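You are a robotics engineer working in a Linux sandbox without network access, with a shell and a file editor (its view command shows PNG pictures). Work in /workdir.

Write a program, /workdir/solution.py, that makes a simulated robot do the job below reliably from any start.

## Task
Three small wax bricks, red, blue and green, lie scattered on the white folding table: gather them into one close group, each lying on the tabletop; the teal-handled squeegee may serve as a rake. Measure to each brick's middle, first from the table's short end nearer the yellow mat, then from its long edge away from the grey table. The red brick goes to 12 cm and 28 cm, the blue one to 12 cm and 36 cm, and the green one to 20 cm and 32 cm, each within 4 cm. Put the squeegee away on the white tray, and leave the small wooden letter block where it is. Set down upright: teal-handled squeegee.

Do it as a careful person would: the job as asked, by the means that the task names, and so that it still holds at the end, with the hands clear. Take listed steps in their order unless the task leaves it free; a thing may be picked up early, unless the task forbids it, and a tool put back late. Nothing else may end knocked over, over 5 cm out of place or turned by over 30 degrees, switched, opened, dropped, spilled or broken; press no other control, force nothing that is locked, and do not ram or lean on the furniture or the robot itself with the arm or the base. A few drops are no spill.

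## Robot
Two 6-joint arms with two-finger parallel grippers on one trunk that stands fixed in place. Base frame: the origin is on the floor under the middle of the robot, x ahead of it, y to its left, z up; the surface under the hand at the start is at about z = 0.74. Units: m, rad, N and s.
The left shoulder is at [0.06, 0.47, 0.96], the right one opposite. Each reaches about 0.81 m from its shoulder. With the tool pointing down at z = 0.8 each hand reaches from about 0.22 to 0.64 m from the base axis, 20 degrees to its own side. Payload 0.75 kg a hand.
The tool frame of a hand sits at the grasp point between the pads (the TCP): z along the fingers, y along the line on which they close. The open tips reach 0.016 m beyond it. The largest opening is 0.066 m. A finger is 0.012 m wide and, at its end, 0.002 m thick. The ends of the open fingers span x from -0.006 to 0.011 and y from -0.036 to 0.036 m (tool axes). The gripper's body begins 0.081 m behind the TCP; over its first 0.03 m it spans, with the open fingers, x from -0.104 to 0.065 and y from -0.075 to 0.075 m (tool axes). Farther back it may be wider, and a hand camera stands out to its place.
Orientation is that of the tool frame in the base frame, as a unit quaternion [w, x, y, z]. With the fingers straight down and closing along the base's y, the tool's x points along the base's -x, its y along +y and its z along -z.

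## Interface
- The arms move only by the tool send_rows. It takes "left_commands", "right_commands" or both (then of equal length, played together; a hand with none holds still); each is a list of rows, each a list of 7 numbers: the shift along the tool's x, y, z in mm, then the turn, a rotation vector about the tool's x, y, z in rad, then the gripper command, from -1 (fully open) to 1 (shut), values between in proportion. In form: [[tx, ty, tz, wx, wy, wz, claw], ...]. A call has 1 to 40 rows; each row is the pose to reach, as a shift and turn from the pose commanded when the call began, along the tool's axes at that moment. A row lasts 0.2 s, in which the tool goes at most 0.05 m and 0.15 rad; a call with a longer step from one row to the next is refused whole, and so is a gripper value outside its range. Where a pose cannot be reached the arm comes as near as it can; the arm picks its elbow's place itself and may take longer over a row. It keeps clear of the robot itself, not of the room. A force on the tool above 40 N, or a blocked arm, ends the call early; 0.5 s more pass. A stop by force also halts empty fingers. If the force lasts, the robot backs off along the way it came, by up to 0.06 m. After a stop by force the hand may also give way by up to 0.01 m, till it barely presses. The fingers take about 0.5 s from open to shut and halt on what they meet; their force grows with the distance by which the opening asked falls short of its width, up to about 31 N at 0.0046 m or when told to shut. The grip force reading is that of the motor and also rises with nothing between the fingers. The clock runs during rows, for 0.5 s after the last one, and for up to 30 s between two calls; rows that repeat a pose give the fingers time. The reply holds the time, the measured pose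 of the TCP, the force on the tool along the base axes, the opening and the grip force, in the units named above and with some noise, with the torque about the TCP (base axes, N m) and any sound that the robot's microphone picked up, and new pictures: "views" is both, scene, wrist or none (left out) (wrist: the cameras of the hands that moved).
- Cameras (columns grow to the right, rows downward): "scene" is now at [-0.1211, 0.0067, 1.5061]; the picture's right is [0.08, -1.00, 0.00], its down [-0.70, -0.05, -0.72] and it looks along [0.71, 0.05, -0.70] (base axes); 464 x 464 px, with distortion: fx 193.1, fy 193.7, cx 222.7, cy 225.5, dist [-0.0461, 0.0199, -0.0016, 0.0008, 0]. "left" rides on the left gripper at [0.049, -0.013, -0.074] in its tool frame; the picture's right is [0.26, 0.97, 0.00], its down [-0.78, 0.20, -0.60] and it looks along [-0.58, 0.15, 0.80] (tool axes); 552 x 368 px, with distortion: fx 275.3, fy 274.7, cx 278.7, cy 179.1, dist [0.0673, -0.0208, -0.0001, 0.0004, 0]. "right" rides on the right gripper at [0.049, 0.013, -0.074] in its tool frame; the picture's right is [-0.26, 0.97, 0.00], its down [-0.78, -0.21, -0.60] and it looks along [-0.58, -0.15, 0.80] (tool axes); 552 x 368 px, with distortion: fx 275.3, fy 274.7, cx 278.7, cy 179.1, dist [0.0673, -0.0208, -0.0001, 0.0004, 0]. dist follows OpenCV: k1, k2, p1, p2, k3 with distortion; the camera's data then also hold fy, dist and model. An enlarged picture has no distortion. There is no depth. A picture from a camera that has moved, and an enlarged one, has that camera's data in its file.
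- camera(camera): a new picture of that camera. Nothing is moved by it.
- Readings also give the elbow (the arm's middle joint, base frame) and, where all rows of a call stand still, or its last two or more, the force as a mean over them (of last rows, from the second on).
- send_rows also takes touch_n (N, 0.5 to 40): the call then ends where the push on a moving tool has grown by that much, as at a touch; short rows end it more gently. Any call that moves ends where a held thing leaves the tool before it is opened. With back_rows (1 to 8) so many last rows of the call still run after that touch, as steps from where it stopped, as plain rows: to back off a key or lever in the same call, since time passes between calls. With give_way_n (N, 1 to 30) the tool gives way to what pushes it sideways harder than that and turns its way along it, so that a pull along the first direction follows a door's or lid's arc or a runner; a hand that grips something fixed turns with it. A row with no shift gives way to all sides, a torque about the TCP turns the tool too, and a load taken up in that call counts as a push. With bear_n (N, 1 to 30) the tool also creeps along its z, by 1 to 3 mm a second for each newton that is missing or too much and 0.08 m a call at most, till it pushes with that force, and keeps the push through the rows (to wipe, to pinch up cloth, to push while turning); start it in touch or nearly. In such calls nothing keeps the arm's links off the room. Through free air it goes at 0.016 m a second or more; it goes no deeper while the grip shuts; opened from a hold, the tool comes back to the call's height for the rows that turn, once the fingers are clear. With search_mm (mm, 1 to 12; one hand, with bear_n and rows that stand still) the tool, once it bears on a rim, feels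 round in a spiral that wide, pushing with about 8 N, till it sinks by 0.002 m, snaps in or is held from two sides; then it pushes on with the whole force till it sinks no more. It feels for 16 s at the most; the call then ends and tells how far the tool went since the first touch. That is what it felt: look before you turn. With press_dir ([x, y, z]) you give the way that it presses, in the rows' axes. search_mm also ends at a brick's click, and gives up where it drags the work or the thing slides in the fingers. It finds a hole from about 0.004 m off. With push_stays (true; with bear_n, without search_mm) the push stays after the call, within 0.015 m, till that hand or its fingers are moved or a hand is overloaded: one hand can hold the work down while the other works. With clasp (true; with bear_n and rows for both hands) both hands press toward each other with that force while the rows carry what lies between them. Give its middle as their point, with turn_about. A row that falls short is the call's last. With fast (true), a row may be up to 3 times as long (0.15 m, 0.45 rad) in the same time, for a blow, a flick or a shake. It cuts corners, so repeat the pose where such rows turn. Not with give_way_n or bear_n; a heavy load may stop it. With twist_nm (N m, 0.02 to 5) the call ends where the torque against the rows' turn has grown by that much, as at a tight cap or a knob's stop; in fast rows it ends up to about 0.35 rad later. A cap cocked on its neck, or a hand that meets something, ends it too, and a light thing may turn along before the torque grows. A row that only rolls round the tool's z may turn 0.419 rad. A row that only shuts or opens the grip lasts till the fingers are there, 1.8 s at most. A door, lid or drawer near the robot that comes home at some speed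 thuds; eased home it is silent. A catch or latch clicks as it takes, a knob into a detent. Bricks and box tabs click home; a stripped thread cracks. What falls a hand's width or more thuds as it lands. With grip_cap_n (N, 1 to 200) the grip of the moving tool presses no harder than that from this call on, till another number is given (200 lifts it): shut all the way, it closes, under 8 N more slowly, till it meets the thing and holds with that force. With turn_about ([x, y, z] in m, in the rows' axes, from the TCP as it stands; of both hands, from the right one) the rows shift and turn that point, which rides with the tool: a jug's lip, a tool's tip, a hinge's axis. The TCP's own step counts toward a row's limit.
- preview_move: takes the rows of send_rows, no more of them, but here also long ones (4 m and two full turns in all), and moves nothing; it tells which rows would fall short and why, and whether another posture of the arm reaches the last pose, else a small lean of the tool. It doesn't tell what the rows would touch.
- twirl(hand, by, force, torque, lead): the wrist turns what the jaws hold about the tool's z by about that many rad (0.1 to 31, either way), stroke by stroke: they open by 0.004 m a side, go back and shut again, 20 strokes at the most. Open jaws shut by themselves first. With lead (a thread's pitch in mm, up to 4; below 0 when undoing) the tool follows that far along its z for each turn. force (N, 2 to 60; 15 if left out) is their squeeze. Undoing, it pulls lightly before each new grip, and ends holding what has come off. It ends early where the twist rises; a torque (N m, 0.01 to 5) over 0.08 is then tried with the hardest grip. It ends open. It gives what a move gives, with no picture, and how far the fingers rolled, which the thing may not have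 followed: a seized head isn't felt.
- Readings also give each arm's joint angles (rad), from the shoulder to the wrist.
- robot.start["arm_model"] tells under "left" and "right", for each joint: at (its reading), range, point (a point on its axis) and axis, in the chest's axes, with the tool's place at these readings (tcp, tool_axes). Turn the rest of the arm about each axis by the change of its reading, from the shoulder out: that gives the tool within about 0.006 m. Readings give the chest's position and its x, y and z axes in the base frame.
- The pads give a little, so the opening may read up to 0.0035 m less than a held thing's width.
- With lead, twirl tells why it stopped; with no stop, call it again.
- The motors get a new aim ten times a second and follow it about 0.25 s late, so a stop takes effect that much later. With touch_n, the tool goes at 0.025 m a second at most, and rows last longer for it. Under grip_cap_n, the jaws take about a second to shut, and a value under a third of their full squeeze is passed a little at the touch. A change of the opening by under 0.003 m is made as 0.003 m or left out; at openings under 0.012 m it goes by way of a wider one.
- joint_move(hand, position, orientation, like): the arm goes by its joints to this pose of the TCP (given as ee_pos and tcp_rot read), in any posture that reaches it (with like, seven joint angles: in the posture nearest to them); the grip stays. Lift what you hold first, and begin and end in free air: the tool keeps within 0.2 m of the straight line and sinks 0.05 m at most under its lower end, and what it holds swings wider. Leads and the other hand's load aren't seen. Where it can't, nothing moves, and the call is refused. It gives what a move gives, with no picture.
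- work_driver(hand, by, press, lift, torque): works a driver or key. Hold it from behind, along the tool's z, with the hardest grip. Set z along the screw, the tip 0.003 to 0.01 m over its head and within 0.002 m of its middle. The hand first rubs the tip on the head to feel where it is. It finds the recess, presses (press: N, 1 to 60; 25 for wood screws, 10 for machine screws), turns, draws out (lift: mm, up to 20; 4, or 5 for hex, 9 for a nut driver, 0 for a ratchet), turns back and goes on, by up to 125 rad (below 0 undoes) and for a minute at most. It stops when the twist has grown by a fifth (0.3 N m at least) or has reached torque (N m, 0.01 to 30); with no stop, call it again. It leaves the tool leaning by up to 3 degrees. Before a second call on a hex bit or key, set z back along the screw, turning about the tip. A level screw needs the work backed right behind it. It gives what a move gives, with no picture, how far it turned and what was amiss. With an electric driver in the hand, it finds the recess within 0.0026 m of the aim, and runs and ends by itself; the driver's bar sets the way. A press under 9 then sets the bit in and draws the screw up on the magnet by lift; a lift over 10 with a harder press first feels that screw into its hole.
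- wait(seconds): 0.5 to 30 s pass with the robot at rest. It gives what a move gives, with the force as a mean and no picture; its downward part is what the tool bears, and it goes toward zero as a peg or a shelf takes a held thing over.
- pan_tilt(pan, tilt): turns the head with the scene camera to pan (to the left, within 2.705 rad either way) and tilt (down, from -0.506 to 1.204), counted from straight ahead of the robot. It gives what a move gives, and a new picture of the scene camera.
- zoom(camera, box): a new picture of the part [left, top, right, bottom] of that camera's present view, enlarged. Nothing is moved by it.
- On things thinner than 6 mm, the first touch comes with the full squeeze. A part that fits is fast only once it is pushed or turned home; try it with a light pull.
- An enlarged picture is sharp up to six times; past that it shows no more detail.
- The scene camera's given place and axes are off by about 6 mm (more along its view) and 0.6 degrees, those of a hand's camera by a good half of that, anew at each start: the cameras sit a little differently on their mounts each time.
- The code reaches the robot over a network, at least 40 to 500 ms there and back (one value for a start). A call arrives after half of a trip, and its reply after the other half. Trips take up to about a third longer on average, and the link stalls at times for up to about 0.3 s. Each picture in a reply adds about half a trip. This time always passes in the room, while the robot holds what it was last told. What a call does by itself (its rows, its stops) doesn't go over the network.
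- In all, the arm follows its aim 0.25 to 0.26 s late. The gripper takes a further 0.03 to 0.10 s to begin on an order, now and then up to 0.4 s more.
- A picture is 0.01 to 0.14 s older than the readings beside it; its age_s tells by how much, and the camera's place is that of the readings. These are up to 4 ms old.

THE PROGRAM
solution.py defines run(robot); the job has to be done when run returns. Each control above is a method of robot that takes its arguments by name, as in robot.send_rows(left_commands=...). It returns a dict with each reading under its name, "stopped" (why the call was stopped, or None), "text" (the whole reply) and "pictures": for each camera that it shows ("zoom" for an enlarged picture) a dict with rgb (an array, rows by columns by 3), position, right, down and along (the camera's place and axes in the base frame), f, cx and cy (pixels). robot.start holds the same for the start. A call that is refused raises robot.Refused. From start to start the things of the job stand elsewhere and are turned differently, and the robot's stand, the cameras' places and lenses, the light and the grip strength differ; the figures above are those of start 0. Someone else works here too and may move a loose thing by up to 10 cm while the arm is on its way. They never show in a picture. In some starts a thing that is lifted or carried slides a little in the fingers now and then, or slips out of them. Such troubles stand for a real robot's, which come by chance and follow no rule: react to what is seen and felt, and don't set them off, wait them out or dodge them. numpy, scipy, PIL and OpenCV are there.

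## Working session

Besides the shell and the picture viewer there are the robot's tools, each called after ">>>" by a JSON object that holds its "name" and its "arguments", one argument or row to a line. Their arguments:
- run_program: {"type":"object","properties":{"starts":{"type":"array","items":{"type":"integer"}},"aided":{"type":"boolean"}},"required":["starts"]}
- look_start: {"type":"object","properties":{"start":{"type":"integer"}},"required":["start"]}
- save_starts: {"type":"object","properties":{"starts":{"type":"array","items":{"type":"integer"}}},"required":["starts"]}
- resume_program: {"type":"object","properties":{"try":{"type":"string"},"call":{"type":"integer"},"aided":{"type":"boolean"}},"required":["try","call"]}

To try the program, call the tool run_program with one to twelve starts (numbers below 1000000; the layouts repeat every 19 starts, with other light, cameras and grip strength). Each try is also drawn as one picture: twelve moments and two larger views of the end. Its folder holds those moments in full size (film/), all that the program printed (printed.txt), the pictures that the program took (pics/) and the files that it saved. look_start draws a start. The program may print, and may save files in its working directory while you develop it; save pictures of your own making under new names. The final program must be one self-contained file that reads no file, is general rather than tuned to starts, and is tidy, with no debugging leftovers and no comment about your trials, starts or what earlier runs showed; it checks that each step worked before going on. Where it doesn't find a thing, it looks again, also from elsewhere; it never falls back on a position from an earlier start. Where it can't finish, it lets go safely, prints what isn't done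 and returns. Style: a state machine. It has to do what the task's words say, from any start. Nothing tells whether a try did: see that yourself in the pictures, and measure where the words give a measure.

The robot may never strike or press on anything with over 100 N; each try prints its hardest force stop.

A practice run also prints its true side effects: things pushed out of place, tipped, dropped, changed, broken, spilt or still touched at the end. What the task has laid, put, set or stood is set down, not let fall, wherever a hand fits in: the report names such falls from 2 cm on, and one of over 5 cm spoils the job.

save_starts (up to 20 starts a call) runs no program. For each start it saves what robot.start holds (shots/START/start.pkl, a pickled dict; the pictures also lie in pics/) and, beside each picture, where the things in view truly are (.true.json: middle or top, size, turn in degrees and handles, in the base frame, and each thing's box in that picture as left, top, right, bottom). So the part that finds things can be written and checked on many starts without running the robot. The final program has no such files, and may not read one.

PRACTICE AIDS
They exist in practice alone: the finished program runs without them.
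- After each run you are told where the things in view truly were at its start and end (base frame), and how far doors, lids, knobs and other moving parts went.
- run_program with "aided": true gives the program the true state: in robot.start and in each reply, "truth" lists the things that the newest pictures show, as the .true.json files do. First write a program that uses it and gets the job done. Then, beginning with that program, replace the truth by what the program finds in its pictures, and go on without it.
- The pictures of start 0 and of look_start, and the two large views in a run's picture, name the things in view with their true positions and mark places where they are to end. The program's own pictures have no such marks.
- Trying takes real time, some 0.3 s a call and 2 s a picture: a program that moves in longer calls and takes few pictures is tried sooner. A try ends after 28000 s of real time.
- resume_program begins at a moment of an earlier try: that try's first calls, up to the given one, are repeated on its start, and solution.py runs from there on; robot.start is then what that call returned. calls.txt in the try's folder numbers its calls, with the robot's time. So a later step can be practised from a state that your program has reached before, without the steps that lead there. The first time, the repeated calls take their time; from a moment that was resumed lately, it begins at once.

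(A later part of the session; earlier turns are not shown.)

>>> {"name": "run_program", "arguments": {
  "starts": [202,207,208,209,210,211,212,213],
  "aided": true
}}

```text
start 202: the program ran to its end; ended at 154 s after 136 calls; force stops 0; side effects: none; picture: runs/036_start202/film.png
truly, at the start (base frame, m): encaustic wax cake middle [0.579, -0.187, 0.749], turned -174.0 degrees; white folding table top [1.19, -0.05, 0.74], turned 180.0 degrees; encaustic wax cake middle [0.445, -0.315, 0.749], turned -93.0 degrees; encaustic wax cake middle [0.585, -0.018, 0.749], turned 95.0 degrees; teal-handled squeegee middle [0.351, -0.267, 0.775], turned 92.0 degrees; gesso tray middle [0.359, 0.205, 0.749], turned 157.0 degrees; wood type letter A middle [0.637, -0.23, 0.751], turned 180.0 degrees; paint jar lid middle [0.669, 0.388, 0.9], turned 114.0 degrees; paint jar lid middle [0.577, 0.455, 0.9], turned 114.0 degrees; paint jar middle [0.669, 0.388, 0.865], turned 114.0 degrees; paint jar middle [0.577, 0.455, 0.865], turned 114.0 degrees; paint jar lid middle [0.67, 0.388, 0.817], turned 105.0 degrees; paint jar lid middle [0.578, 0.455, 0.817], turned 105.0 degrees; paint jar middle [0.67, 0.388, 0.782], turned 105.0 degrees; paint jar middle [0.578, 0.455, 0.782], turned 105.0 degrees
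truly, at the end (base frame, m): encaustic wax cake middle [0.579, -0.187, 0.749], turned -174.0 degrees; white folding table top [1.19, -0.05, 0.74], turned 180.0 degrees; encaustic wax cake middle [0.445, -0.315, 0.749], turned -93.0 degrees; encaustic wax cake middle [0.585, -0.018, 0.749], turned 95.0 degrees; teal-handled squeegee middle [0.367, 0.201, 0.787], turned 35.0 degrees; gesso tray middle [0.359, 0.205, 0.749], turned 157.0 degrees; paint jar lid middle [0.577, 0.455, 0.9], turned 114.0 degrees; paint jar middle [0.577, 0.455, 0.865], turned 114.0 degrees; paint jar lid middle [0.578, 0.455, 0.817], turned 105.0 degrees; paint jar lid middle [0.52, 0.65, 0.809], turned 160.0 degrees; paint jar middle [0.578, 0.455, 0.782], turned 105.0 degrees; paint jar middle [0.52, 0.65, 0.778], turned 160.0 degrees; paint jar lid middle [0.669, 0.388, 0.9], turned 114.0 degrees; paint jar middle [0.669, 0.388, 0.865], turned 114.0 degrees; paint jar lid middle [0.702, 0.502, 0.9], turned 114.0 degrees; paint jar lid middle [0.67, 0.388, 0.817], turned 105.0 degrees
attempts {'squeegee': 2}

start 207: the program ran to its end; ended at 184 s after 166 calls; force stops 0; side effects: none; picture: runs/036_start207/film.png
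truly, at the start (base frame, m): encaustic wax cake middle [0.607, -0.07, 0.749], turned 149.0 degrees; white folding table top [1.09, -0.05, 0.74], turned 180.0 degrees; encaustic wax cake middle [0.579, -0.255, 0.749], turned 170.0 degrees; encaustic wax cake middle [0.443, -0.021, 0.749], turned -105.0 degrees; teal-handled squeegee middle [0.361, -0.321, 0.775], turned 130.0 degrees; gesso tray middle [0.406, 0.19, 0.749], turned -88.0 degrees; paint jar lid middle [0.569, 0.388, 0.9], turned 114.0 degrees; wood type letter A middle [0.653, -0.23, 0.751], turned 180.0 degrees; paint jar middle [0.569, 0.388, 0.865], turned 114.0 degrees; paint jar lid middle [0.57, 0.388, 0.817], turned 105.0 degrees; paint jar lid middle [0.477, 0.455, 0.9], turned 114.0 degrees; paint jar middle [0.477, 0.455, 0.865], turned 114.0 degrees; paint jar middle [0.57, 0.388, 0.782], turned 105.0 degrees; paint jar lid middle [0.478, 0.455, 0.817], turned 105.0 degrees
truly, at the end (base frame, m): encaustic wax cake middle [0.607, -0.07, 0.749], turned 149.0 degrees; white folding table top [1.09, -0.05, 0.74], turned 180.0 degrees; encaustic wax cake middle [0.579, -0.255, 0.749], turned 170.0 degrees; encaustic wax cake middle [0.443, -0.021, 0.749], turned -105.0 degrees; teal-handled squeegee middle [0.408, 0.187, 0.787], turned 148.0 degrees; gesso tray middle [0.405, 0.19, 0.749], turned -88.0 degrees; paint jar lid middle [0.477, 0.455, 0.9], turned 114.0 degrees; paint jar middle [0.477, 0.455, 0.865], turned 114.0 degrees; paint jar lid middle [0.478, 0.455, 0.817], turned 105.0 degrees; paint jar lid middle [0.569, 0.388, 0.9], turned 114.0 degrees; paint jar middle [0.478, 0.455, 0.782], turned 105.0 degrees; paint jar lid middle [0.42, 0.65, 0.809], turned 160.0 degrees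; paint jar lid middle [0.602, 0.502, 0.9], turned 114.0 degrees; paint jar middle [0.569, 0.388, 0.865], turned 114.0 degrees; paint jar middle [0.602, 0.502, 0.865], turned 114.0 degrees; paint jar middle [0.42, 0.65, 0.778], turned 160.0 degrees
attempts {'squeegee': 3}     #22 SLID 29 grip [ 1.96  -4.785 30.811]

start 208: the program ran to its end; ended at 178 s after 160 calls; force stops 0; side effects: none; picture: runs/036_start208/film.png
truly, at the start (base frame, m): encaustic wax cake middle [0.67, -0.185, 0.749], turned -47.0 degrees; white folding table top [1.09, -0.1, 0.74], turned 180.0 degrees; encaustic wax cake middle [0.469, -0.259, 0.749], turned -167.0 degrees; encaustic wax cake middle [0.611, 0.07, 0.749], turned 99.0 degrees; teal-handled squeegee middle [0.329, -0.333, 0.775], turned -111.0 degrees; gesso tray middle [0.357, 0.071, 0.749], turned 25.0 degrees; wood type letter A middle [0.625, -0.28, 0.751], turned 180.0 degrees
truly, at the end (base frame, m): encaustic wax cake middle [0.67, -0.185, 0.749], turned -47.0 degrees; white folding table top [1.09, -0.1, 0.74], turned 180.0 degrees; encaustic wax cake middle [0.469, -0.259, 0.749], turned -167.0 degrees; encaustic wax cake middle [0.611, 0.07, 0.749], turned 99.0 degrees; teal-handled squeegee middle [0.354, 0.079, 0.787], turned -100.0 degrees; gesso tray middle [0.357, 0.073, 0.749], turned 25.0 degrees; paint jar lid middle [0.477, 0.405, 0.9], turned 114.0 degrees; paint jar middle [0.477, 0.405, 0.865], turned 114.0 degrees; paint jar lid middle [0.478, 0.405, 0.817], turned 105.0 degrees; paint jar lid middle [0.42, 0.6, 0.809], turned 160.0 degrees; paint jar middle [0.478, 0.405, 0.782], turned 105.0 degrees; paint jar lid middle [0.602, 0.452, 0.9], turned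 114.0 degrees; paint jar middle [0.42, 0.6, 0.778], turned 160.0 degrees; paint jar lid middle [0.569, 0.338, 0.9], turned 114.0 degrees; paint jar middle [0.602, 0.452, 0.865], turned 114.0 degrees; paint jar middle [0.569, 0.338, 0.865], turned 114.0 degrees
attempts {'squeegee': 3}     #67 SLID 34 grip [-8.945  3.067 49.814]

start 209: the program ran to its end; ended at 157 s after 145 calls; force stops 0; side effects: none; picture: runs/036_start209/film.png
truly, at the start (base frame, m): encaustic wax cake middle [0.565, 0.02, 0.749], turned -35.0 degrees; white folding table top [1.09, -0.05, 0.74], turned -180.0 degrees; encaustic wax cake middle [0.505, -0.299, 0.749], turned -147.0 degrees; encaustic wax cake middle [0.626, 0.146, 0.749], turned 74.0 degrees; teal-handled squeegee middle [0.387, -0.364, 0.775], turned -168.0 degrees; gesso tray middle [0.385, 0.244, 0.749], turned -24.0 degrees; paint jar lid middle [0.569, 0.388, 0.9], turned 114.0 degrees; paint jar middle [0.569, 0.388, 0.865], turned 114.0 degrees; paint jar lid middle [0.57, 0.388, 0.817], turned 105.0 degrees; paint jar lid middle [0.477, 0.455, 0.9], turned 114.0 degrees; paint jar middle [0.57, 0.388, 0.782], turned 105.0 degrees; paint jar middle [0.477, 0.455, 0.865], turned 114.0 degrees; paint jar lid middle [0.478, 0.455, 0.817], turned 105.0 degrees; paint jar middle [0.478, 0.455, 0.782], turned 105.0 degrees; wood type letter A middle [0.673, -0.23, 0.751], turned -180.0 degrees; paint jar middle [0.602, 0.502, 0.865], turned 114.0 degrees
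truly, at the end (base frame, m): encaustic wax cake middle [0.565, 0.02, 0.749], turned -35.0 degrees; white folding table top [1.09, -0.05, 0.74], turned -180.0 degrees; encaustic wax cake middle [0.505, -0.299, 0.749], turned -147.0 degrees; encaustic wax cake middle [0.626, 0.146, 0.749], turned 74.0 degrees; teal-handled squeegee middle [0.391, 0.239, 0.787], turned 43.0 degrees; gesso tray middle [0.388, 0.242, 0.749], turned -24.0 degrees; paint jar lid middle [0.477, 0.455, 0.9], turned 114.0 degrees; paint jar middle [0.477, 0.455, 0.865], turned 114.0 degrees; paint jar lid middle [0.478, 0.455, 0.817], turned 105.0 degrees; paint jar lid middle [0.569, 0.388, 0.9], turned 114.0 degrees; paint jar middle [0.478, 0.455, 0.782], turned 105.0 degrees; paint jar lid middle [0.42, 0.65, 0.809], turned 160.0 degrees; paint jar middle [0.569, 0.388, 0.865], turned 114.0 degrees; paint jar lid middle [0.602, 0.502, 0.9], turned 114.0 degrees; paint jar middle [0.602, 0.502, 0.865], turned 114.0 degrees; paint jar middle [0.42, 0.65, 0.778], turned 160.0 degrees
attempts {'squeegee': 2}

start 210: the program ran to its end; ended at 167 s after 148 calls; force stops 0; side effects: none; picture: runs/036_start210/film.png
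truly, at the start (base frame, m): encaustic wax cake middle [0.589, 0.079, 0.749], turned 56.0 degrees; white folding table top [1.04, 0.05, 0.74], turned 180.0 degrees; encaustic wax cake middle [0.602, -0.242, 0.749], turned -164.0 degrees; encaustic wax cake middle [0.588, 0.256, 0.749], turned -50.0 degrees; teal-handled squeegee middle [0.515, -0.156, 0.775], turned 11.0 degrees; gesso tray middle [0.436, 0.255, 0.749], turned 75.0 degrees; paint jar lid middle [0.519, 0.488, 0.9], turned 114.0 degrees; paint jar middle [0.519, 0.488, 0.865], turned 114.0 degrees; paint jar lid middle [0.52, 0.488, 0.817], turned 105.0 degrees; paint jar middle [0.52, 0.488, 0.782], turned 105.0 degrees; paint jar lid middle [0.427, 0.555, 0.9], turned 114.0 degrees; paint jar middle [0.427, 0.555, 0.865], turned 114.0 degrees; paint jar lid middle [0.428, 0.555, 0.817], turned 105.0 degrees; paint jar middle [0.428, 0.555, 0.782], turned 105.0 degrees; paint jar lid middle [0.552, 0.602, 0.9], turned 114.0 degrees; paint jar middle [0.552, 0.602, 0.865], turned 114.0 degrees
truly, at the end (base frame, m): encaustic wax cake middle [0.589, 0.079, 0.749], turned 56.0 degrees; white folding table top [1.04, 0.05, 0.74], turned 180.0 degrees; encaustic wax cake middle [0.602, -0.242, 0.749], turned -164.0 degrees; encaustic wax cake middle [0.588, 0.256, 0.749], turned -50.0 degrees; teal-handled squeegee middle [0.442, 0.259, 0.787], turned -158.0 degrees; gesso tray middle [0.442, 0.255, 0.749], turned 74.0 degrees; paint jar lid middle [0.427, 0.555, 0.9], turned 114.0 degrees; paint jar middle [0.427, 0.555, 0.865], turned 114.0 degrees; paint jar lid middle [0.519, 0.488, 0.9], turned 114.0 degrees; paint jar lid middle [0.428, 0.555, 0.817], turned 105.0 degrees; paint jar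 middle [0.519, 0.488, 0.865], turned 114.0 degrees; paint jar lid middle [0.52, 0.488, 0.817], turned 105.0 degrees; paint jar middle [0.428, 0.555, 0.782], turned 105.0 degrees; paint jar lid middle [0.552, 0.602, 0.9], turned 114.0 degrees; paint jar middle [0.552, 0.602, 0.865], turned 114.0 degrees; paint jar middle [0.52, 0.488, 0.782], turned 105.0 degrees
attempts {'squeegee': 3}

start 211: the program ran to its end; ended at 160 s after 137 calls; force stops 0; side effects: none; picture: runs/036_start211/film.png
truly, at the start (base frame, m): encaustic wax cake middle [0.637, -0.149, 0.749], turned -169.0 degrees; white folding table top [1.19, -0.1, 0.74], turned 180.0 degrees; encaustic wax cake middle [0.675, -0.321, 0.749], turned -102.0 degrees; encaustic wax cake middle [0.586, 0.079, 0.749], turned -62.0 degrees; teal-handled squeegee middle [0.496, -0.374, 0.775], turned 138.0 degrees; gesso tray middle [0.348, 0.151, 0.749], turned 173.0 degrees; wood type letter A middle [0.68, -0.241, 0.751], turned 180.0 degrees; paint jar lid middle [0.577, 0.405, 0.9], turned 114.0 degrees; paint jar lid middle [0.669, 0.338, 0.9], turned 114.0 degrees; paint jar middle [0.577, 0.405, 0.865], turned 114.0 degrees
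truly, at the end (base frame, m): encaustic wax cake middle [0.637, -0.149, 0.749], turned -169.0 degrees; white folding table top [1.19, -0.1, 0.74], turned 180.0 degrees; encaustic wax cake middle [0.675, -0.321, 0.749], turned -102.0 degrees; encaustic wax cake middle [0.586, 0.079, 0.749], turned -62.0 degrees; teal-handled squeegee middle [0.341, 0.157, 0.787], turned -128.0 degrees; gesso tray middle [0.349, 0.152, 0.749], turned 173.0 degrees; paint jar lid middle [0.577, 0.405, 0.9], turned 114.0 degrees; paint jar middle [0.577, 0.405, 0.865], turned 114.0 degrees; paint jar lid middle [0.52, 0.6, 0.809], turned 160.0 degrees; paint jar lid middle [0.578, 0.405, 0.817], turned 105.0 degrees; paint jar middle [0.52, 0.6, 0.778], turned 160.0 degrees; paint jar middle [0.578, 0.405, 0.782], turned 105.0 degrees; paint jar lid middle [0.669, 0.338, 0.9], turned 114.0 degrees; paint jar lid middle [0.702, 0.452, 0.9], turned 114.0 degrees; flat paint brush middle [0.32, 0.74, 0.745], turned -177.0 degrees; fluid paint bottle lid middle [0.62, 0.67, 0.847], turned -170.0 degrees
attempts {'squeegee': 2}

start 212: the program ran to its end; ended at 191 s after 169 calls; force stops 0; side effects: none; picture: runs/036_start212/film.png
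truly, at the start (base frame, m): encaustic wax cake middle [0.668, -0.18, 0.749], turned 68.0 degrees; white folding table top [1.19, -0.1, 0.74], turned 180.0 degrees; encaustic wax cake middle [0.568, -0.353, 0.749], turned -152.0 degrees; encaustic wax cake middle [0.385, -0.019, 0.749], turned -161.0 degrees; teal-handled squeegee middle [0.44, -0.361, 0.775], turned -72.0 degrees; gesso tray middle [0.405, 0.174, 0.749], turned 170.0 degrees; wood type letter A middle [0.636, -0.28, 0.751], turned 180.0 degrees
truly, at the end (base frame, m): encaustic wax cake middle [0.668, -0.18, 0.749], turned 68.0 degrees; white folding table top [1.19, -0.1, 0.74], turned 180.0 degrees; encaustic wax cake middle [0.568, -0.353, 0.749], turned -152.0 degrees; encaustic wax cake middle [0.385, -0.019, 0.749], turned -161.0 degrees; teal-handled squeegee middle [0.4, 0.179, 0.787], turned -127.0 degrees; gesso tray middle [0.405, 0.178, 0.749], turned 171.0 degrees; paint jar lid middle [0.577, 0.405, 0.9], turned 114.0 degrees; paint jar middle [0.577, 0.405, 0.865], turned 114.0 degrees; paint jar lid middle [0.52, 0.6, 0.809], turned 160.0 degrees; paint jar lid middle [0.578, 0.405, 0.817], turned 105.0 degrees; paint jar middle [0.52, 0.6, 0.778], turned 160.0 degrees; paint jar middle [0.578, 0.405, 0.782], turned 105.0 degrees; paint jar lid middle [0.669, 0.338, 0.9], turned 114.0 degrees; paint jar lid middle [0.702, 0.452, 0.9], turned 114.0 degrees; flat paint brush middle [0.32, 0.74, 0.745], turned -177.0 degrees; paint jar middle [0.669, 0.338, 0.865], turned 114.0 degrees
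attempts {'squeegee': 4}

start 213: the program ran to its end; ended at 235 s after 223 calls; force stops 0; side effects: none; picture: runs/036_start213/film.png
truly, at the start (base frame, m): encaustic wax cake middle [0.595, -0.059, 0.749], turned 73.0 degrees; white folding table top [1.19, 0.1, 0.74], turned -180.0 degrees; encaustic wax cake middle [0.53, -0.153, 0.749], turned 166.0 degrees; encaustic wax cake middle [0.68, 0.16, 0.749], turned -68.0 degrees; teal-handled squeegee middle [0.393, -0.217, 0.775], turned 84.0 degrees; gesso tray middle [0.419, 0.294, 0.749], turned -144.0 degrees; wood type letter A middle [0.757, -0.08, 0.751], turned -180.0 degrees
truly, at the end (base frame, m): encaustic wax cake middle [0.595, -0.059, 0.749], turned 73.0 degrees; white folding table top [1.19, 0.1, 0.74], turned -180.0 degrees; encaustic wax cake middle [0.53, -0.153, 0.749], turned 166.0 degrees; encaustic wax cake middle [0.68, 0.16, 0.749], turned -68.0 degrees; teal-handled squeegee middle [0.421, 0.295, 0.787], turned 157.0 degrees; gesso tray middle [0.414, 0.298, 0.749], turned -144.0 degrees; paint jar lid middle [0.577, 0.605, 0.9], turned 114.0 degrees; paint jar middle [0.577, 0.605, 0.865], turned 114.0 degrees; paint jar lid middle [0.578, 0.605, 0.817], turned 105.0 degrees; paint jar lid middle [0.669, 0.538, 0.9], turned 114.0 degrees; paint jar middle [0.578, 0.605, 0.782], turned 105.0 degrees; paint jar middle [0.669, 0.538, 0.865], turned 114.0 degrees; paint jar lid middle [0.67, 0.538, 0.817], turned 105.0 degrees; paint jar middle [0.67, 0.538, 0.782], turned 105.0 degrees; paint jar lid middle [0.702, 0.652, 0.9], turned 114.0 degrees; paint jar lid middle [0.52, 0.8, 0.809], turned 160.0 degrees
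attempts {'squeegee': 4}     #74 SLID 40 grip [-8.128 -4.8   49.168]
```

```bash
cd /workdir && for d in runs/036_*; do echo == $d; awk '/SPOIL/{p=1} p' $d/log.txt | grep -E "SPOIL|SEAT|TRUE|PLAN|squeegee" | cut -c1-130; done
```

```text
== runs/036_start202
   SPOIL 1
    #117 SEAT squeegee [0.371 0.209 0.788] hd -145 tilt 17.6 mis 0.02 foot-tray [ 9.005 -9.714]
        TRUE [ 3.  0. 40.] tilt 19 askew -32.0
    #130 SEAT None 
        TRUE [ 8. -4. 38.] tilt 0 askew -32.0
      squeegee [0.377 0.206 0.787] hd 36 tilt 0.1 mis 0.03
== runs/036_start207
   SPOIL -1
    #148 SEAT squeegee [0.417 0.188 0.787] hd -31 tilt 17.2 mis 0.03 foot-tray [ -4.202 -12.284]
        TRUE [-1. -2. 40.] tilt 17 askew -33.0
    #161 SEAT squeegee [0.417 0.188 0.788] hd -31 tilt 0.4 mis 0.03 foot-tray [ 0.786 -2.957]
        TRUE [ 3. -3. 38.] tilt 0 askew -34.0
      squeegee [0.419 0.189 0.787] hd 149 tilt 0.0 mis 0.10
== runs/036_start208
   SPOIL 1
    #141 SEAT squeegee [0.346 0.084 0.789] hd 82 tilt 17.8 mis 0.03 foot-tray [-19.019   6.182]
        TRUE [-10.   3.  42.] tilt 16 askew -33.0
    #155 SEAT squeegee [0.351 0.088 0.788] hd 81 tilt 1.0 mis 0.04 foot-tray [-3.047  9.712]
        TRUE [-3.  6. 38.] tilt 0 askew -35.0
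      squeegee [0.353 0.089 0.787] hd 80 tilt 0.0 mis 0.09
== runs/036_start209
   SPOIL 1
    #125 SEAT squeegee [0.39  0.235 0.789] hd -136 tilt 18.1 mis 0.01 foot-tray [ 14.579 -13.871]
        TRUE [ 6. -5. 40.] tilt 17 askew -22.0
    #139 SEAT squeegee [0.387 0.237 0.79 ] hd -135 tilt 1.2 mis 0.06 foot-tray [ 3.682 -5.215]
        TRUE [ 3. -3. 38.] tilt 0 askew -23.0
      squeegee [0.391 0.238 0.787] hd 44 tilt 0.1 mis 0.04
== runs/036_start210
   SPOIL 1
    #114 SEAT squeegee [0.438 0.266 0.79 ] hd 21 tilt 2.5 mis 0.04 foot-tray [ 0.214 17.33 ]
        TRUE [-2. 14. 41.] tilt 4 askew 37.0
      squeegee [0.442 0.267 0.787] hd 20 tilt 0.1 mis 0.04
   PLAN carry left lean 24 cost 0.8 final True squeegee [0.442 0.267 0.787] hd 20 tilt 0.1 mis 0.00 -> squeegee [0.443 0.253 0.787
    #123 sight squeegee [0.448 0.271 0.791] hd 19 tilt 3.9 mis 0.03 off [6.405 3.362 3.981] up [-3.471 -1.832]
    #125 sight squeegee [0.449 0.269 0.79 ] hd 19 tilt 3.6 mis 0.02 off [ 0.884 -1.674 -0.663] up [-2.618 -2.522]
    LAND squeegee centre -2.9 -4.2
    #140 SEAT squeegee [0.442 0.255 0.79 ] hd 21 tilt 0.4 mis 0.03 foot-tray [-0.654  2.269]
        TRUE [ 0.  4. 38.] tilt 1 askew 38.0
    #143 SEAT squeegee [0.442 0.255 0.79 ] hd 22 tilt 0.7 mis 0.04 foot-tray [-1.112  2.307]
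        TRUE [ 0.  4. 38.] tilt 0 askew 38.0
      squeegee [0.445 0.256 0.787] hd 21 tilt 0.1 mis 0.05
== runs/036_start211
   SPOIL 1
    #107 SEAT squeegee [0.353 0.159 0.788] hd 52 tilt 14.4 mis 0.04 foot-tray [-10.862  14.175]
        TRUE [-9.  9. 42.] tilt 14 askew -30.0
    #118 SEAT squeegee [0.355 0.155 0.788] hd 52 tilt 14.1 mis 0.04 foot-tray [-8.13   9.955]
        TRUE [-5.  5. 41.] tilt 15 askew -30.0
    #131 SEAT squeegee [0.351 0.155 0.79 ] hd 51 tilt 1.0 mis 0.03 foot-tray [-5.547  4.516]
        TRUE [-8.  5. 38.] tilt 0 askew -31.0
      squeegee [0.352 0.156 0.787] hd 52 tilt 0.1 mis 0.03
== runs/036_start212
   SPOIL 1
    #113 SEAT squeegee [0.394 0.193 0.791] hd 62 tilt 1.4 mis 0.03 foot-tray [-12.988  13.041]
        TRUE [-12.   8.  41.] tilt 3 askew -18.0
      squeegee [0.398 0.195 0.787] hd 63 tilt 0.1 mis 0.04
   PLAN carry left lean 24 cost 0.8 final True squeegee [0.398 0.195 0.787] hd 63 tilt 0.1 mis 0.00 -> squeegee [0.405 0.184 0.787
    #124 sight squeegee [0.406 0.196 0.79 ] hd 62 tilt 1.1 mis 0.03 off [8.413 1.397 2.857] up [-0.666 -0.85 ]
      squeegee [0.398 0.195 0.787] hd 63 tilt 0.1 mis 0.04
   PLAN carry left lean 12 cost 1.0 final True squeegee [0.398 0.195 0.787] hd -117 tilt 0.1 mis 0.00 -> squeegee [0.405 0.184 0.7
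    #135 sight squeegee [0.393 0.195 0.783] hd -119 tilt 4.2 mis 0.03 off [-4.916  0.008 -4.38 ] up [-1.455 -3.957]
    #137 sight squeegee [0.391 0.189 0.782] hd -119 tilt 4.8 mis 0.02 off [-1.673 -5.838 -1.35 ] up [-0.468 -4.795]
    LAND squeegee centre -0.8 -3.2
    #160 SEAT squeegee [0.402 0.185 0.79 ] hd -128 tilt 2.2 mis 0.02 foot-tray [-2.616 -0.556]
        TRUE [-3.  1. 38.] tilt 0 askew -28.0
    #163 SEAT squeegee [0.4   0.184 0.79 ] hd -127 tilt 2.3 mis 0.03 foot-tray [-4.398 -0.878]
        TRUE [-5.  1. 38.] tilt 0 askew -28.0
      squeegee [0.403 0.187 0.787] hd 54 tilt 0.1 mis 0.03
== runs/036_start213
   SPOIL 1
    #158 SEAT squeegee [0.419 0.302 0.789] hd -23 tilt 19.0 mis 0.03 foot-tray [11.19  16.829]
        TRUE [ 7.  5. 41.] tilt 19 askew 30.0
    #169 SEAT squeegee [0.418 0.297 0.788] hd -23 tilt 17.3 mis 0.03 foot-tray [ 9.415 10.413]
        TRUE [ 6. -1. 40.] tilt 17 askew 30.0
    #182 SEAT squeegee [0.417 0.298 0.79 ] hd -23 tilt 1.4 mis 0.02 foot-tray [4.256 2.293]
        TRUE [ 8.  2. 38.] tilt 0 askew 30.0
      squeegee [0.421 0.3   0.787] hd 156 tilt 0.0 mis 0.06
   PLAN carry left lean 12 cost 0.9 final True squeegee [0.421 0.3   0.787] hd -24 tilt 0.0 mis 0.00 -> squeegee [0.409 0.296 0.78
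    #191 sight squeegee [0.433 0.293 0.777] hd -23 tilt 1.2 mis 0.03 off [11.991 -6.556 -9.601] up [1.222 0.045]
    #193 sight squeegee [0.432 0.295 0.778] hd -23 tilt 1.0 mis 0.02 off [-0.098  1.893  0.986] up [0.901 0.471]
    LAND squeegee centre -3.5 -0.4
    #208 SEAT squeegee [0.401 0.296 0.79 ] hd -22 tilt 1.6 mis 0.02 foot-tray [-8.489  0.467]
        TRUE [-8. -3. 38.] tilt 1 askew 31.0
    #215 SEAT squeegee [0.409 0.297 0.79 ] hd -22 tilt 2.0 mis 0.03 foot-tray [0.102 1.773]
        TRUE [ 2. -2. 38.] tilt 2 askew 31.0
    #218 SEAT squeegee [0.413 0.297 0.79 ] hd -22 tilt 0.7 mis 0.02 foot-tray [3.855 0.081]
        TRUE [ 7. -3. 38.] tilt 0 askew 31.0
      squeegee [0.416 0.298 0.787] hd 157 tilt 0.0 mis 0.08
```

```bash
cd /workdir && cat p3_plan.py
```

```text
# ------------------------------------------------------------------ planning

GOALS = {"red": (0.12, 0.28), "blue": (0.12, 0.36), "green": (0.20, 0.32)}
TRAY_FLOOR = 0.012
PAD = np.array([0.0025, 0.0, 0.008])
TIP = np.array([0.0025, 0.0, 0.016])
HALF_TURN = yawed(np.pi)


def hand_points(opening):
    """Points on the fingers, the camera, the gripper's body and the wrist, in the tool's frame."""
    fingers = [(x, side * y, 0.016 - d) for d in (0, 0.01, 0.02, 0.035, 0.05, 0.07) for side in (-1, 1)
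               for x in (-0.006 - 0.2 * d, 0.011 + 0.2 * d) for y in (opening / 2, opening / 2 + 0.003 + 0.45 * d)]
    camera = [(x, y, -0.062) for x in (0.04, 0.06) for y in (-0.022, 0.022)]
    body = [(x, y, -0.081) for x in np.linspace(-0.104, 0.065, 7) for y in np.linspace(-0.075, 0.075, 6)]
    wrist = [(*(0.05 * towards(a)[:2]), z) for a in np.arange(6) * np.pi / 3 for z in (-0.15, -0.21)]
    return np.array(fingers + camera + body + wrist)


OPEN_HAND, SHUT_HAND = hand_points(Arm.FULL_OPENING), hand_points(0.0)


def hull_points(name):
    """Points round the lower and the upper rim of a thing."""
    size = KINDS[name].size
    return np.array([(x, y, z) for x in np.linspace(-0.5, 0.5, int(size[0] / 0.02) + 2)
                     for y in (-0.5, 0, 0.5) for z in (-0.5, 0.5)]) * size


def clearance(points, pos, rot, obstacles):
    """For a stack of poses: the least distance from `points`, which ride with the pose, to an obstacle."""
    placed = pos[:, None] + points @ rot.transpose(0, 2, 1)
    return np.min([thing.clearance(placed).min(axis=1) for thing in obstacles], axis=0)


def crowding(gap):
    return np.where(gap > 0.005, 150 * np.maximum(0.025 - gap, 0), np.inf)


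def straining(arm, pos, rot):
    """For a stack of tool poses: the cost of a long reach and of a flat lean."""
    return 35 * np.maximum(arm.stretch(pos, rot) - 0.55, 0) + 1.5 * np.arccos(np.clip(-rot[:, 2, 2], -1, 1)) ** 2


def cheapest(plans):
    return min(filter(None, plans), key=lambda plan: plan.cost, default=None)


class Grip:
    """An arm's hold across a thing's short side, `back` from its middle, the fingers leaning along its long side.

    `pos` and `rot` are the tool's pose in the thing's frame."""

    def __init__(self, arm, name, lean, back=0.0):
        self.arm, self.name, self.lean, self.back = arm, name, lean, back
        height = 0.03 + 0.025 * lean if name == "squeegee" else 0.003 + 0.008 * np.cos(lean) + 0.0085 * np.sin(lean)
        self.rot = tool_axes(0.0, lean)
        self.pos = np.array([-back, 0.0, height - KINDS[name].size[2] / 2]) - self.rot @ PAD
        self.key = (name, arm.side, round(lean, 1))

    def tool(self, pos, rot):
        return pos + rot @ self.pos, rot @ self.rot

    def held(self):
        """The pose of the thing in the fingers."""
        rot = self.arm.rot @ self.rot.T
        return self.arm.pos - rot @ self.pos, rot

    def turning(self, start, end, count):
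        """The tool's axes at `count` steps between two poses, keeping the thing level if the wrist can; None where one is out of reach."""
        def posture(pos, rot):
            return self.arm.posture(self.arm.drawn_in(pos, rot), rot)

        first, last = posture(*start), posture(*end)
        if first is None or last is None:
            return None
        rots = np.array([self.arm.forward(joints)[1] for joints in np.linspace(first, last, count)])
        level = np.array([yawed(heading_of(rot @ self.rot[0])) @ self.rot for rot in rots])
        return rots if any(posture(*pose) is None for pose in zip(np.linspace(start[0], end[0], count), level)) else level

    def costs(self, pos, rot, obstacles):
        """How awkward this grip is for each of a stack of the thing's poses; infinite where it won't do."""
        pos, rot = self.tool(pos, rot)
        costs = np.full(len(pos), np.inf)
        fine = self.arm.at_ease(pos, rot, sideways=self.back > 0)
        if fine.any():
            pos, rot = pos[fine], rot[fine]
            gap = np.min([clearance(OPEN_HAND, pos - back * rot[:, :, 2], rot, obstacles) for back in (0, 0.04)], axis=0)
            costs[fine] = crowding(gap) + straining(self.arm, pos, rot) + 150 * self.back
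        return costs


class Poses:
    """Poses in which a thing might be left, each with a cost."""

    def __init__(self, name, places, headings, costs, obstacles):
        self.pos = np.repeat(np.array(places), len(headings), axis=0)
        self.rot = np.tile(turn(np.outer(headings, UP)), (len(places), 1, 1))
        self.costs = np.ravel(costs) + crowding(clearance(hull_points(name), self.pos, self.rot, obstacles) - 0.004)

    def costs_for(self, grip, obstacles, flipped=False):
        costs, fine = self.costs.copy(), np.isfinite(self.costs)
        costs[fine] += grip.costs(self.pos[fine], self.rot[fine] @ HALF_TURN if flipped else self.rot[fine], obstacles)
        return costs


class Carry:
    """A plan: take `thing` with `grip` and set it down as `target`; to rake, lead it from there through the poses of `stroke`."""

    def __init__(self, grip, thing, target, final, cost, stroke=()):
        self.grip, self.thing, self.target, self.final, self.cost, self.stroke = grip, thing, target, final, cost, stroke
        self.arm, self.key, self.detours = grip.arm, grip.key, 0


class Draw:
    """A plan: press the shut fingertips on a brick and slide it over the table by `shift`."""

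    LEANS = np.array([tool_axes(0.0, lean) for lean in np.radians(np.arange(8, 45, 2))])
    EDGE = TIP + [0.0085, 0, 0]

    def __init__(self, arm, thing, swing):
        self.arm, self.thing, self.swing = arm, thing, swing
        self.key, self.spot, self.shift, self.cost = (thing.name, arm.side, "draw", swing), None, None, np.inf

    def aim_at(self, thing):
        """Choose the spot on the brick's top, near its middle if the arm allows: the tool's pose there, and its cost."""
        outward = towards(heading_of(thing.pos - self.arm.shoulder))
        to_edge = 1 / np.max(np.abs(outward @ thing.rot) / (thing.size / 2))
        inward = np.arange(0, to_edge - 0.004, 0.002)
        spots = thing.height / 2 * UP - np.outer(inward, outward)
        pos, rot, costs = self.tool(thing.pos + spots)
        costs += 60 * inward + 400 * np.maximum(0.016 - (to_edge - inward), 0)
        best = costs.argmin()
        self.spot = spots[best]
        return pos[best], rot[best], costs[best]

    def tool(self, places):
        """For each place of the fingertips: the tool pose with the least strain, and that strain."""
        spans = np.array(places) - self.arm.shoulder
        rot = (turn(np.outer(np.arctan2(spans[:, 1], spans[:, 0]) + self.swing, UP))[:, None] @ self.LEANS).reshape(-1, 3, 3)
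        pos = np.repeat(places, len(self.LEANS), axis=0) - rot @ self.EDGE
        extra = np.where(self.arm.at_ease(pos, rot), 0, np.where(self.arm.at_ease(pos, rot, strained=True), 3, np.inf))
        costs = straining(self.arm, pos, rot) + extra
        best = costs.reshape(len(places), -1).argmin(axis=1) + len(self.LEANS) * np.arange(len(places))
        return pos[best], rot[best], costs[best]


class Planner:
    """Chooses the next move for a thing by cost: reach, room for the hand, and the moves still to follow."""

    ANOTHER_MOVE = 1.5
    FINGER_REACH = 0.7
    MIDDLE = np.array([0.4, 0.0])

    def __init__(self, arms, table, things):
        self.arms, self.table, self.things = arms, table, things
        self.failures = Counter()
        self.fixtures = [
            Thing("jars", table.point(0.72, Table.WIDTH + 0.265, 0.085), table.rot, size=(1.0, 0.5, 0.18)),
            Thing("robot's plate", np.array([-0.135, 0.0, 0.79]), np.eye(3), size=(0.6, 1.4, 0.09)),
        ]

    def obstacles(self, *without):
        return self.fixtures + [thing for name, thing in self.things.items() if name not in without]

    def over_tray(self, pos):
        tray = self.things.get("tray")
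        return tray is not None and tray.clearance(np.r_[pos[:2], tray.pos[2]]) < 0

    def from_edge(self, places):
        measures = self.table.measure(places)
        return np.minimum(measures[..., 0], Table.WIDTH / 2 - np.abs(measures[..., 1] - Table.WIDTH / 2))

    def goal(self, name):
        if name in GOALS:
            return self.table.point(*GOALS[name], BRICK_SIZE[2] / 2)
        return np.r_[self.things["tray"].pos[:2], TABLE_Z + TRAY_FLOOR + KINDS[name].size[2] / 2]

    def grips(self, name):
        holds = ((0, 0), (12, 0), (24, 0), (34, 0), (44, 0.045)) if name == "squeegee" else ((0, 0), (15, 0), (25, 0), (35, 0))
        return [Grip(arm, name, np.radians(lean), back) for arm in self.arms for lean, back in holds]

    def goal_poses(self, name, headings=np.arange(24) * np.pi / 12):
        if name == "squeegee":
            askew = np.radians([-33, -20, 0, 20, 33])
            headings = self.things["tray"].heading + np.r_[askew, askew + np.pi]
            return Poses(name, [self.goal(name)], headings, [0, 0.5, 0.8, 0.5, 0] * 2, self.obstacles(name, "tray"))
        shifts = [np.zeros(3)] + [radius * towards(a) for radius in (0.007, 0.014) for a in np.arange(8) * np.pi / 4]
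        costs = np.add.outer(150 * np.linalg.norm(shifts, axis=1), 0.1 * np.abs(np.sin(2 * np.array(headings))))
        return Poses(name, self.goal(name) + shifts, headings, costs, self.obstacles(name))

    def free_poses(self, name, places, costs, headings=np.arange(18) * np.pi / 9):
        """Poses on the tabletop that leave the other things and their goals free."""
        inside = self.from_edge(places) > KINDS[name].size[0] / 2 + 0.015
        goals = [Thing(other, self.goal(other), np.eye(3), size=(0.06, 0.06, 0.018)) for other in BRICKS if other != name
                 and not (other in self.things and flat_distance(self.things[other].pos, self.goal(other)) < 0.04)]
        return Poses(name, places[inside], headings, np.repeat(costs[inside], len(headings)), self.obstacles(name) + goals)

    def poses_round(self, name, middle, radius, step):
        """Free poses within `radius` of `middle`, the nearer the cheaper."""
        offsets = np.arange(-radius, radius + 1e-6, step)
        shifts = np.array([[x, y, 0.0] for x in offsets for y in offsets if np.hypot(x, y) < radius + 1e-6])
        places = np.r_[middle[:2], TABLE_Z + KINDS[name].size[2] / 2] + shifts
        return self.free_poses(name, places, np.linalg.norm(places - self.things[name].pos, axis=1))

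    def pick(self, grip):
        """The cost of taking the thing with this grip, and its pose turned the way that suits."""
        thing = self.things[grip.name]
        if thing.tipped:
            return np.inf, thing
        rots = np.array([thing.rot, thing.rot @ HALF_TURN])
        obstacles = self.obstacles(grip.name, "tray" if self.over_tray(thing.pos) else None)
        costs = grip.costs(np.array([thing.pos] * 2), rots, obstacles)
        costs += 0.1 * (1 - rots[:, :, 0] @ towards(heading_of(thing.pos - grip.arm.shoulder)))
        return costs.min() + 2 * self.failures[grip.key], Thing(grip.name, thing.pos, rots[costs.argmin()])

    def place(self, grip, poses, rot):
        """The cheapest of `poses` for a thing now turned as `rot`: its cost and the thing set down there."""
        costs = poses.costs_for(grip, self.obstacles(grip.name)) + 0.2 * (1 - poses.rot[:, :, 0] @ rot[:, 0])
        best = costs.argmin()
        return costs[best], Thing(grip.name, poses.pos[best], poses.rot[best])

    def carry(self, name, poses, final):
        best, plan = np.inf, None
        for grip in self.grips(name):
            cost, thing = self.pick(grip)
            if cost < best:
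                more, target = self.place(grip, poses, thing.rot)
                if cost + more < best:
                    best, plan = cost + more, Carry(grip, thing, target, final, cost + more)
        return plan

    def onward(self, name, spots):
        """What it costs to carry the thing to its goal from each of `spots`."""
        goals, obstacles = self.goal_poses(name), self.obstacles(name)
        costs = np.full(len(spots.costs), np.inf)
        for grip in self.grips(name):
            last = goals.costs_for(grip, obstacles).min()
            if np.isfinite(last):
                for flipped in (False, True):
                    costs = np.minimum(costs, last + spots.costs_for(grip, obstacles, flipped))
        return costs + self.ANOTHER_MOVE

    def relay(self, name):
        """A carry to a place between the arms from which another grip gets the thing to its goal."""
        if not any(np.isfinite(self.pick(grip)[0]) for grip in self.grips(name)):
            return None
        spots = self.poses_round(name, self.MIDDLE, 0.225, 0.025)
        spots.costs = self.onward(name, spots) + np.linalg.norm(spots.pos - self.goal(name), axis=1)
        return self.carry(name, spots, False)

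    def draw(self, name):
        """A slide to the goal, to a place from which a grip gets it there, or at least nearer."""
        thing, goal, obstacles = self.things[name], self.goal(name), self.obstacles(name)
        places = thing.pos + np.array([length * towards(a) for length in np.arange(0.04, 0.25, 0.025) for a in np.arange(24) * np.pi / 12])
        goals, spots = self.goal_poses(name, [thing.heading]), self.free_poses(name, places, np.zeros(len(places)), [thing.heading])
        left_to_go = np.linalg.norm(spots.pos - goal, axis=1)
        ends = np.vstack([goals.pos, spots.pos])
        shifts = (ends - thing.pos) * [1, 1, 0]
        costs = np.r_[goals.costs, np.minimum(self.onward(name, spots) + left_to_go, 8 + spots.costs + 30 * left_to_go)]
        slides = thing.pos + (shifts[:, None] * np.linspace(0.1, 0.9, 9)[:, None]).reshape(-1, 3)
        gaps = clearance(hull_points(name), np.vstack([thing.pos, slides]), thing.rot[None], obstacles)
        costs += 1 + 4 * np.linalg.norm(shifts, axis=1) + 0.7 * crowding(gaps[1:].reshape(len(ends), -1).min(axis=1) + max(0.01 - gaps[0], 0))
        best = None
        for plan in (Draw(arm, thing, swing) for arm in self.arms for swing in (0, -0.4, 0.4)):
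            own = plan.aim_at(thing)[2] + 0.5 * abs(plan.swing) + 2 * self.failures[plan.key]
            if not np.isfinite(own):
                continue
            totals = own + costs + 0.5 * plan.tool(ends + plan.spot)[2]
            for index in np.argsort(totals)[:6]:
                pos, rot, strain = plan.tool(thing.pos + plan.spot + np.outer(np.linspace(0, 1, 8), shifts[index]))
                cost = totals[index] + 0.5 * crowding(clearance(SHUT_HAND, pos, rot, obstacles).min())
                if cost < plan.cost and np.isfinite(strain).all():
                    plan.shift, plan.cost = shifts[index], cost
            best = plan if plan.cost < (best.cost if best else np.inf) else best
        return best

    def beyond_reach(self, places):
        return np.min([np.linalg.norm((places - arm.shoulder)[..., :2], axis=-1) for arm in self.arms], axis=0) - self.FINGER_REACH

    def stroke(self, grip, brick):
        """The cost and the poses of the best sideways sweep by which the squeegee's far end brings a brick nearer."""
        obstacles, (length, thickness, height) = self.obstacles(brick.name, grip.name), KINDS[grip.name].size
        bearing, travel = heading_of(brick.pos - grip.arm.shoulder), np.arange(12) * 0.025
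        best = np.inf, ()
        for side, swing, bend in product((-1, 1), np.radians(np.arange(-10, 41, 5)), (0.0, 1.0, 2.0)):
            rots = turn(np.outer(bearing + side * (swing + bend * travel), UP))
            outward, face = rots[:, :, 0], side * rots[:, :, 1]
            steps = travel[1] * (face - 0.1 * outward)
            path = brick.pos + np.cumsum(steps, axis=0) - steps[0]
            corner = brick.rot @ (np.sign(-face[0] @ brick.rot) * brick.size / 2)
            # The brick rolls over the corner that the blade meets first, so the blade must reach past it by that much more.
            cover = 0.028 + (max(corner @ outward[0] + 0.026, 0) if corner @ outward[0] < 0.008 else 0)
            gaps = np.r_[0.018 - corner @ face[0], np.full(len(travel) - 1, 0.026)]
            places = path - (length / 2 - cover) * outward - (gaps + thickness / 2)[:, None] * face + (height - brick.height) / 2 * UP
            room = np.min([self.from_edge(path) - 0.1] + [thing.clearance(path) - 0.03 for thing in obstacles], axis=0)
            room = np.minimum(room + max(0.015 - room[0], 0), clearance(hull_points(grip.name), places, rots, obstacles))
            costs = np.maximum.accumulate(grip.costs(places, rots, obstacles) + crowding(room))
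            left_to_go = np.maximum(self.beyond_reach(path), -0.03)
            costs += np.where(left_to_go < left_to_go[0] - 0.015, 100 * left_to_go + 5 * travel, np.inf)
            end = costs.argmin()
            if costs[end] < best[0]:
                stroke = [Thing(grip.name, place, rot) for place, rot in zip(places[:end + 1], rots)]
                best = costs[end], stroke + [Thing(grip.name, places[end] - 0.02 * face[end], rots[end])]
        return best

    def rake(self, name):
        """A stroke with the squeegee, held by its end; where it can't be taken so, first a carry that turns it."""
        plans = []
        for grip in (grip for grip in self.grips("squeegee") if grip.back):
            cost, stroke = self.stroke(grip, self.things[name])
            more, thing = self.pick(grip)
            if np.isfinite(cost + more):
                plans.append(Carry(grip, thing, stroke[0], False, cost + more, stroke[1:]))
            elif np.isfinite(cost):
                spots, obstacles = self.poses_round(grip.name, self.MIDDLE, 0.225, 0.025), self.obstacles(grip.name)
                spots.costs = cost + np.minimum(spots.costs_for(grip, obstacles), spots.costs_for(grip, obstacles, flipped=True))
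                plans.append(self.carry(grip.name, spots, False))
        return cheapest(plans)

    def next_move(self, name):
        direct = self.carry(name, self.goal_poses(name), True)
        if direct and direct.cost < 2.0:
            return direct
        slides = name in BRICKS and not self.over_tray(self.things[name].pos)
        plan = cheapest([direct, self.relay(name), slides and self.draw(name)])
        if slides and "squeegee" in self.things and self.beyond_reach(self.things[name].pos) > (0.025 if plan and self.tried(name) < 2 else -0.01):
            return self.rake(name) or plan
        return plan

    def in_the_way(self, name, place, movable, within):
        """The movable thing, other than the named one, that is nearest to `place` and within that distance."""
        gaps = {other: self.things[other].clearance(place) for other in movable if other != name}
        return min((other for other in gaps if gaps[other] < within), key=gaps.get, default=None)

    def aside(self, name, away_from):
        """A carry that only takes a thing out of the way."""
        spots = self.poses_round(name, self.things[name].pos, 0.28, 0.04)
        spots.costs += np.where(np.linalg.norm(spots.pos - away_from, axis=1) > 0.16, 0, np.inf)
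        return self.carry(name, spots, False)

    def next_plan(self, pending):
        """The thing to work on and the plan for it: the bricks first, clearing away what hinders them; then the squeegee."""
        bricks = [name for name in pending if name in BRICKS]
        blockers = {name: self.in_the_way(name, self.goal(name), pending, 0.035) for name in bricks}
        for name in bricks:
            plan = not blockers[name] and self.next_move(name)
            if plan:
                return name, plan
        for name in bricks:
            place = self.goal(name) if blockers[name] else self.things[name].pos
            blocker = self.in_the_way(name, place, pending, 0.1)
            plan = blocker and self.aside(blocker, place)
            if plan:
                return name, plan
        return "squeegee", self.next_move("squeegee") if "squeegee" in pending and "tray" in self.things else None

    def tried(self, name):
        """How often the thing has been approached since it last moved."""
        return sum(count for key, count in self.failures.items() if key[0] == name)

    def forgive(self, name):
        self.failures = Counter({key: count for key, count in self.failures.items() if key[0] != name})

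    def set_aside(self, plan, pos, rot):
        """Change the plan so that the thing in the hand goes to the free spot nearest to this pose."""
        spots = self.poses_round(plan.thing.name, pos, 0.15, 0.025)
        spots.costs += 100 * np.linalg.norm((spots.pos - pos)[:, :2], axis=1) + 15 * (1 - spots.rot[:, :, 0] @ rot[:, 0])
        cost, target = self.place(plan.grip, spots, rot)
        plan.final, plan.stroke = False, ()
        if np.isfinite(cost):
            plan.target = target

    def retarget(self, plan, offset, give_up):
        """A new place for a thing in the hand: its goal as things stand now, else the nearest free spot."""
        name, (pos, rot) = plan.thing.name, plan.grip.held()
        pos = pos - offset
        plan.detours += 1
        go_on = plan.final and (not give_up or flat_distance(pos, self.goal(name)) < 0.1)
        cost, target = self.place(plan.grip, self.goal_poses(name), rot) if go_on else (np.inf, None)
        if np.isfinite(cost):
            plan.target = target
        else:
            self.set_aside(plan, pos, rot)

    def route(self, grip, start, end, leg):
        """Tool poses about `leg` apart by which a held thing goes from `start` to over `end`: low, and round things rather than over them."""
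        if flat_distance(start[0], end[0]) < 0.02 and np.linalg.norm(turn_of(start[1].T @ end[1])) < 0.2:
            return []
        arm, obstacles = grip.arm, self.obstacles(grip.name)
        hull = np.vstack([(hull_points(grip.name) - grip.pos) @ turn([0, -droop, 0]) @ grip.rot for droop in {0.0, 6 * grip.back}])
        hand = hand_points(KINDS[grip.name].size[1])
        shares, corners = np.linspace(0, 1, 21), [0, 4, 16, 20]
        rots = grip.turning(start, end, len(shares))
        if rots is None:
            return None
        dips = np.maximum((hull @ end[1][2]).min() - (rots[:, 2] @ hull.T).min(axis=1) - 0.005, 0)
        hand_room = min(0.016, clearance(hand, np.array([start[0], end[0]]), rots[[0, -1]], self.fixtures).min())
        sideways = towards(heading_of(end[0] - start[0]) + np.pi / 2)
        detours = (0.0, 0.04, -0.04, 0.08, -0.08, 0.13, -0.13)
        best, route = np.inf, None
        for lift, first, second in product((0.034, 0.039, 0.045, 0.06, 0.1, 0.13), detours, detours):
            cost = 25 * lift + 2 * (abs(first) + abs(second))
            if cost > best:
                continue
            turns = start[0] + np.outer(shares[corners], end[0] - start[0]) + np.outer([0, first, second, 0], sideways)
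            turns[:, 2] = np.maximum(TABLE_Z + lift - (hull @ end[1][2]).min(), end[0][2] + 0.02)
            turns = np.array([arm.drawn_in(pos, rot) for pos, rot in zip(turns, rots[corners])])
            way = np.column_stack([np.interp(shares, shares[corners], turns[:, axis]) for axis in range(3)]) + np.outer(dips, UP)
            if arm.stretch(way, rots).min() < 0.2 or self.from_edge(turns[1:3]).min() < min(0.04, self.from_edge(turns[[0, 3]]).min()):
                continue
            cost += 300 * max(hand_room - clearance(hand, way, rots, obstacles).min(), 0.016 - clearance(hull, way, rots, obstacles).min(), 0)
            cost += 20 * max(0.012 - clearance(hull, way[2:-2] - 0.03 * UP, rots[2:-2], obstacles).min(), 0)
            if cost < best:
                legs = np.r_[0, np.cumsum(np.linalg.norm(np.diff(way, axis=0), axis=1))] // leg
                best, route = cost, [(way[i], rots[i]) for i in range(len(way)) if i in corners or legs[i] > legs[i - 1]]
        return route
```

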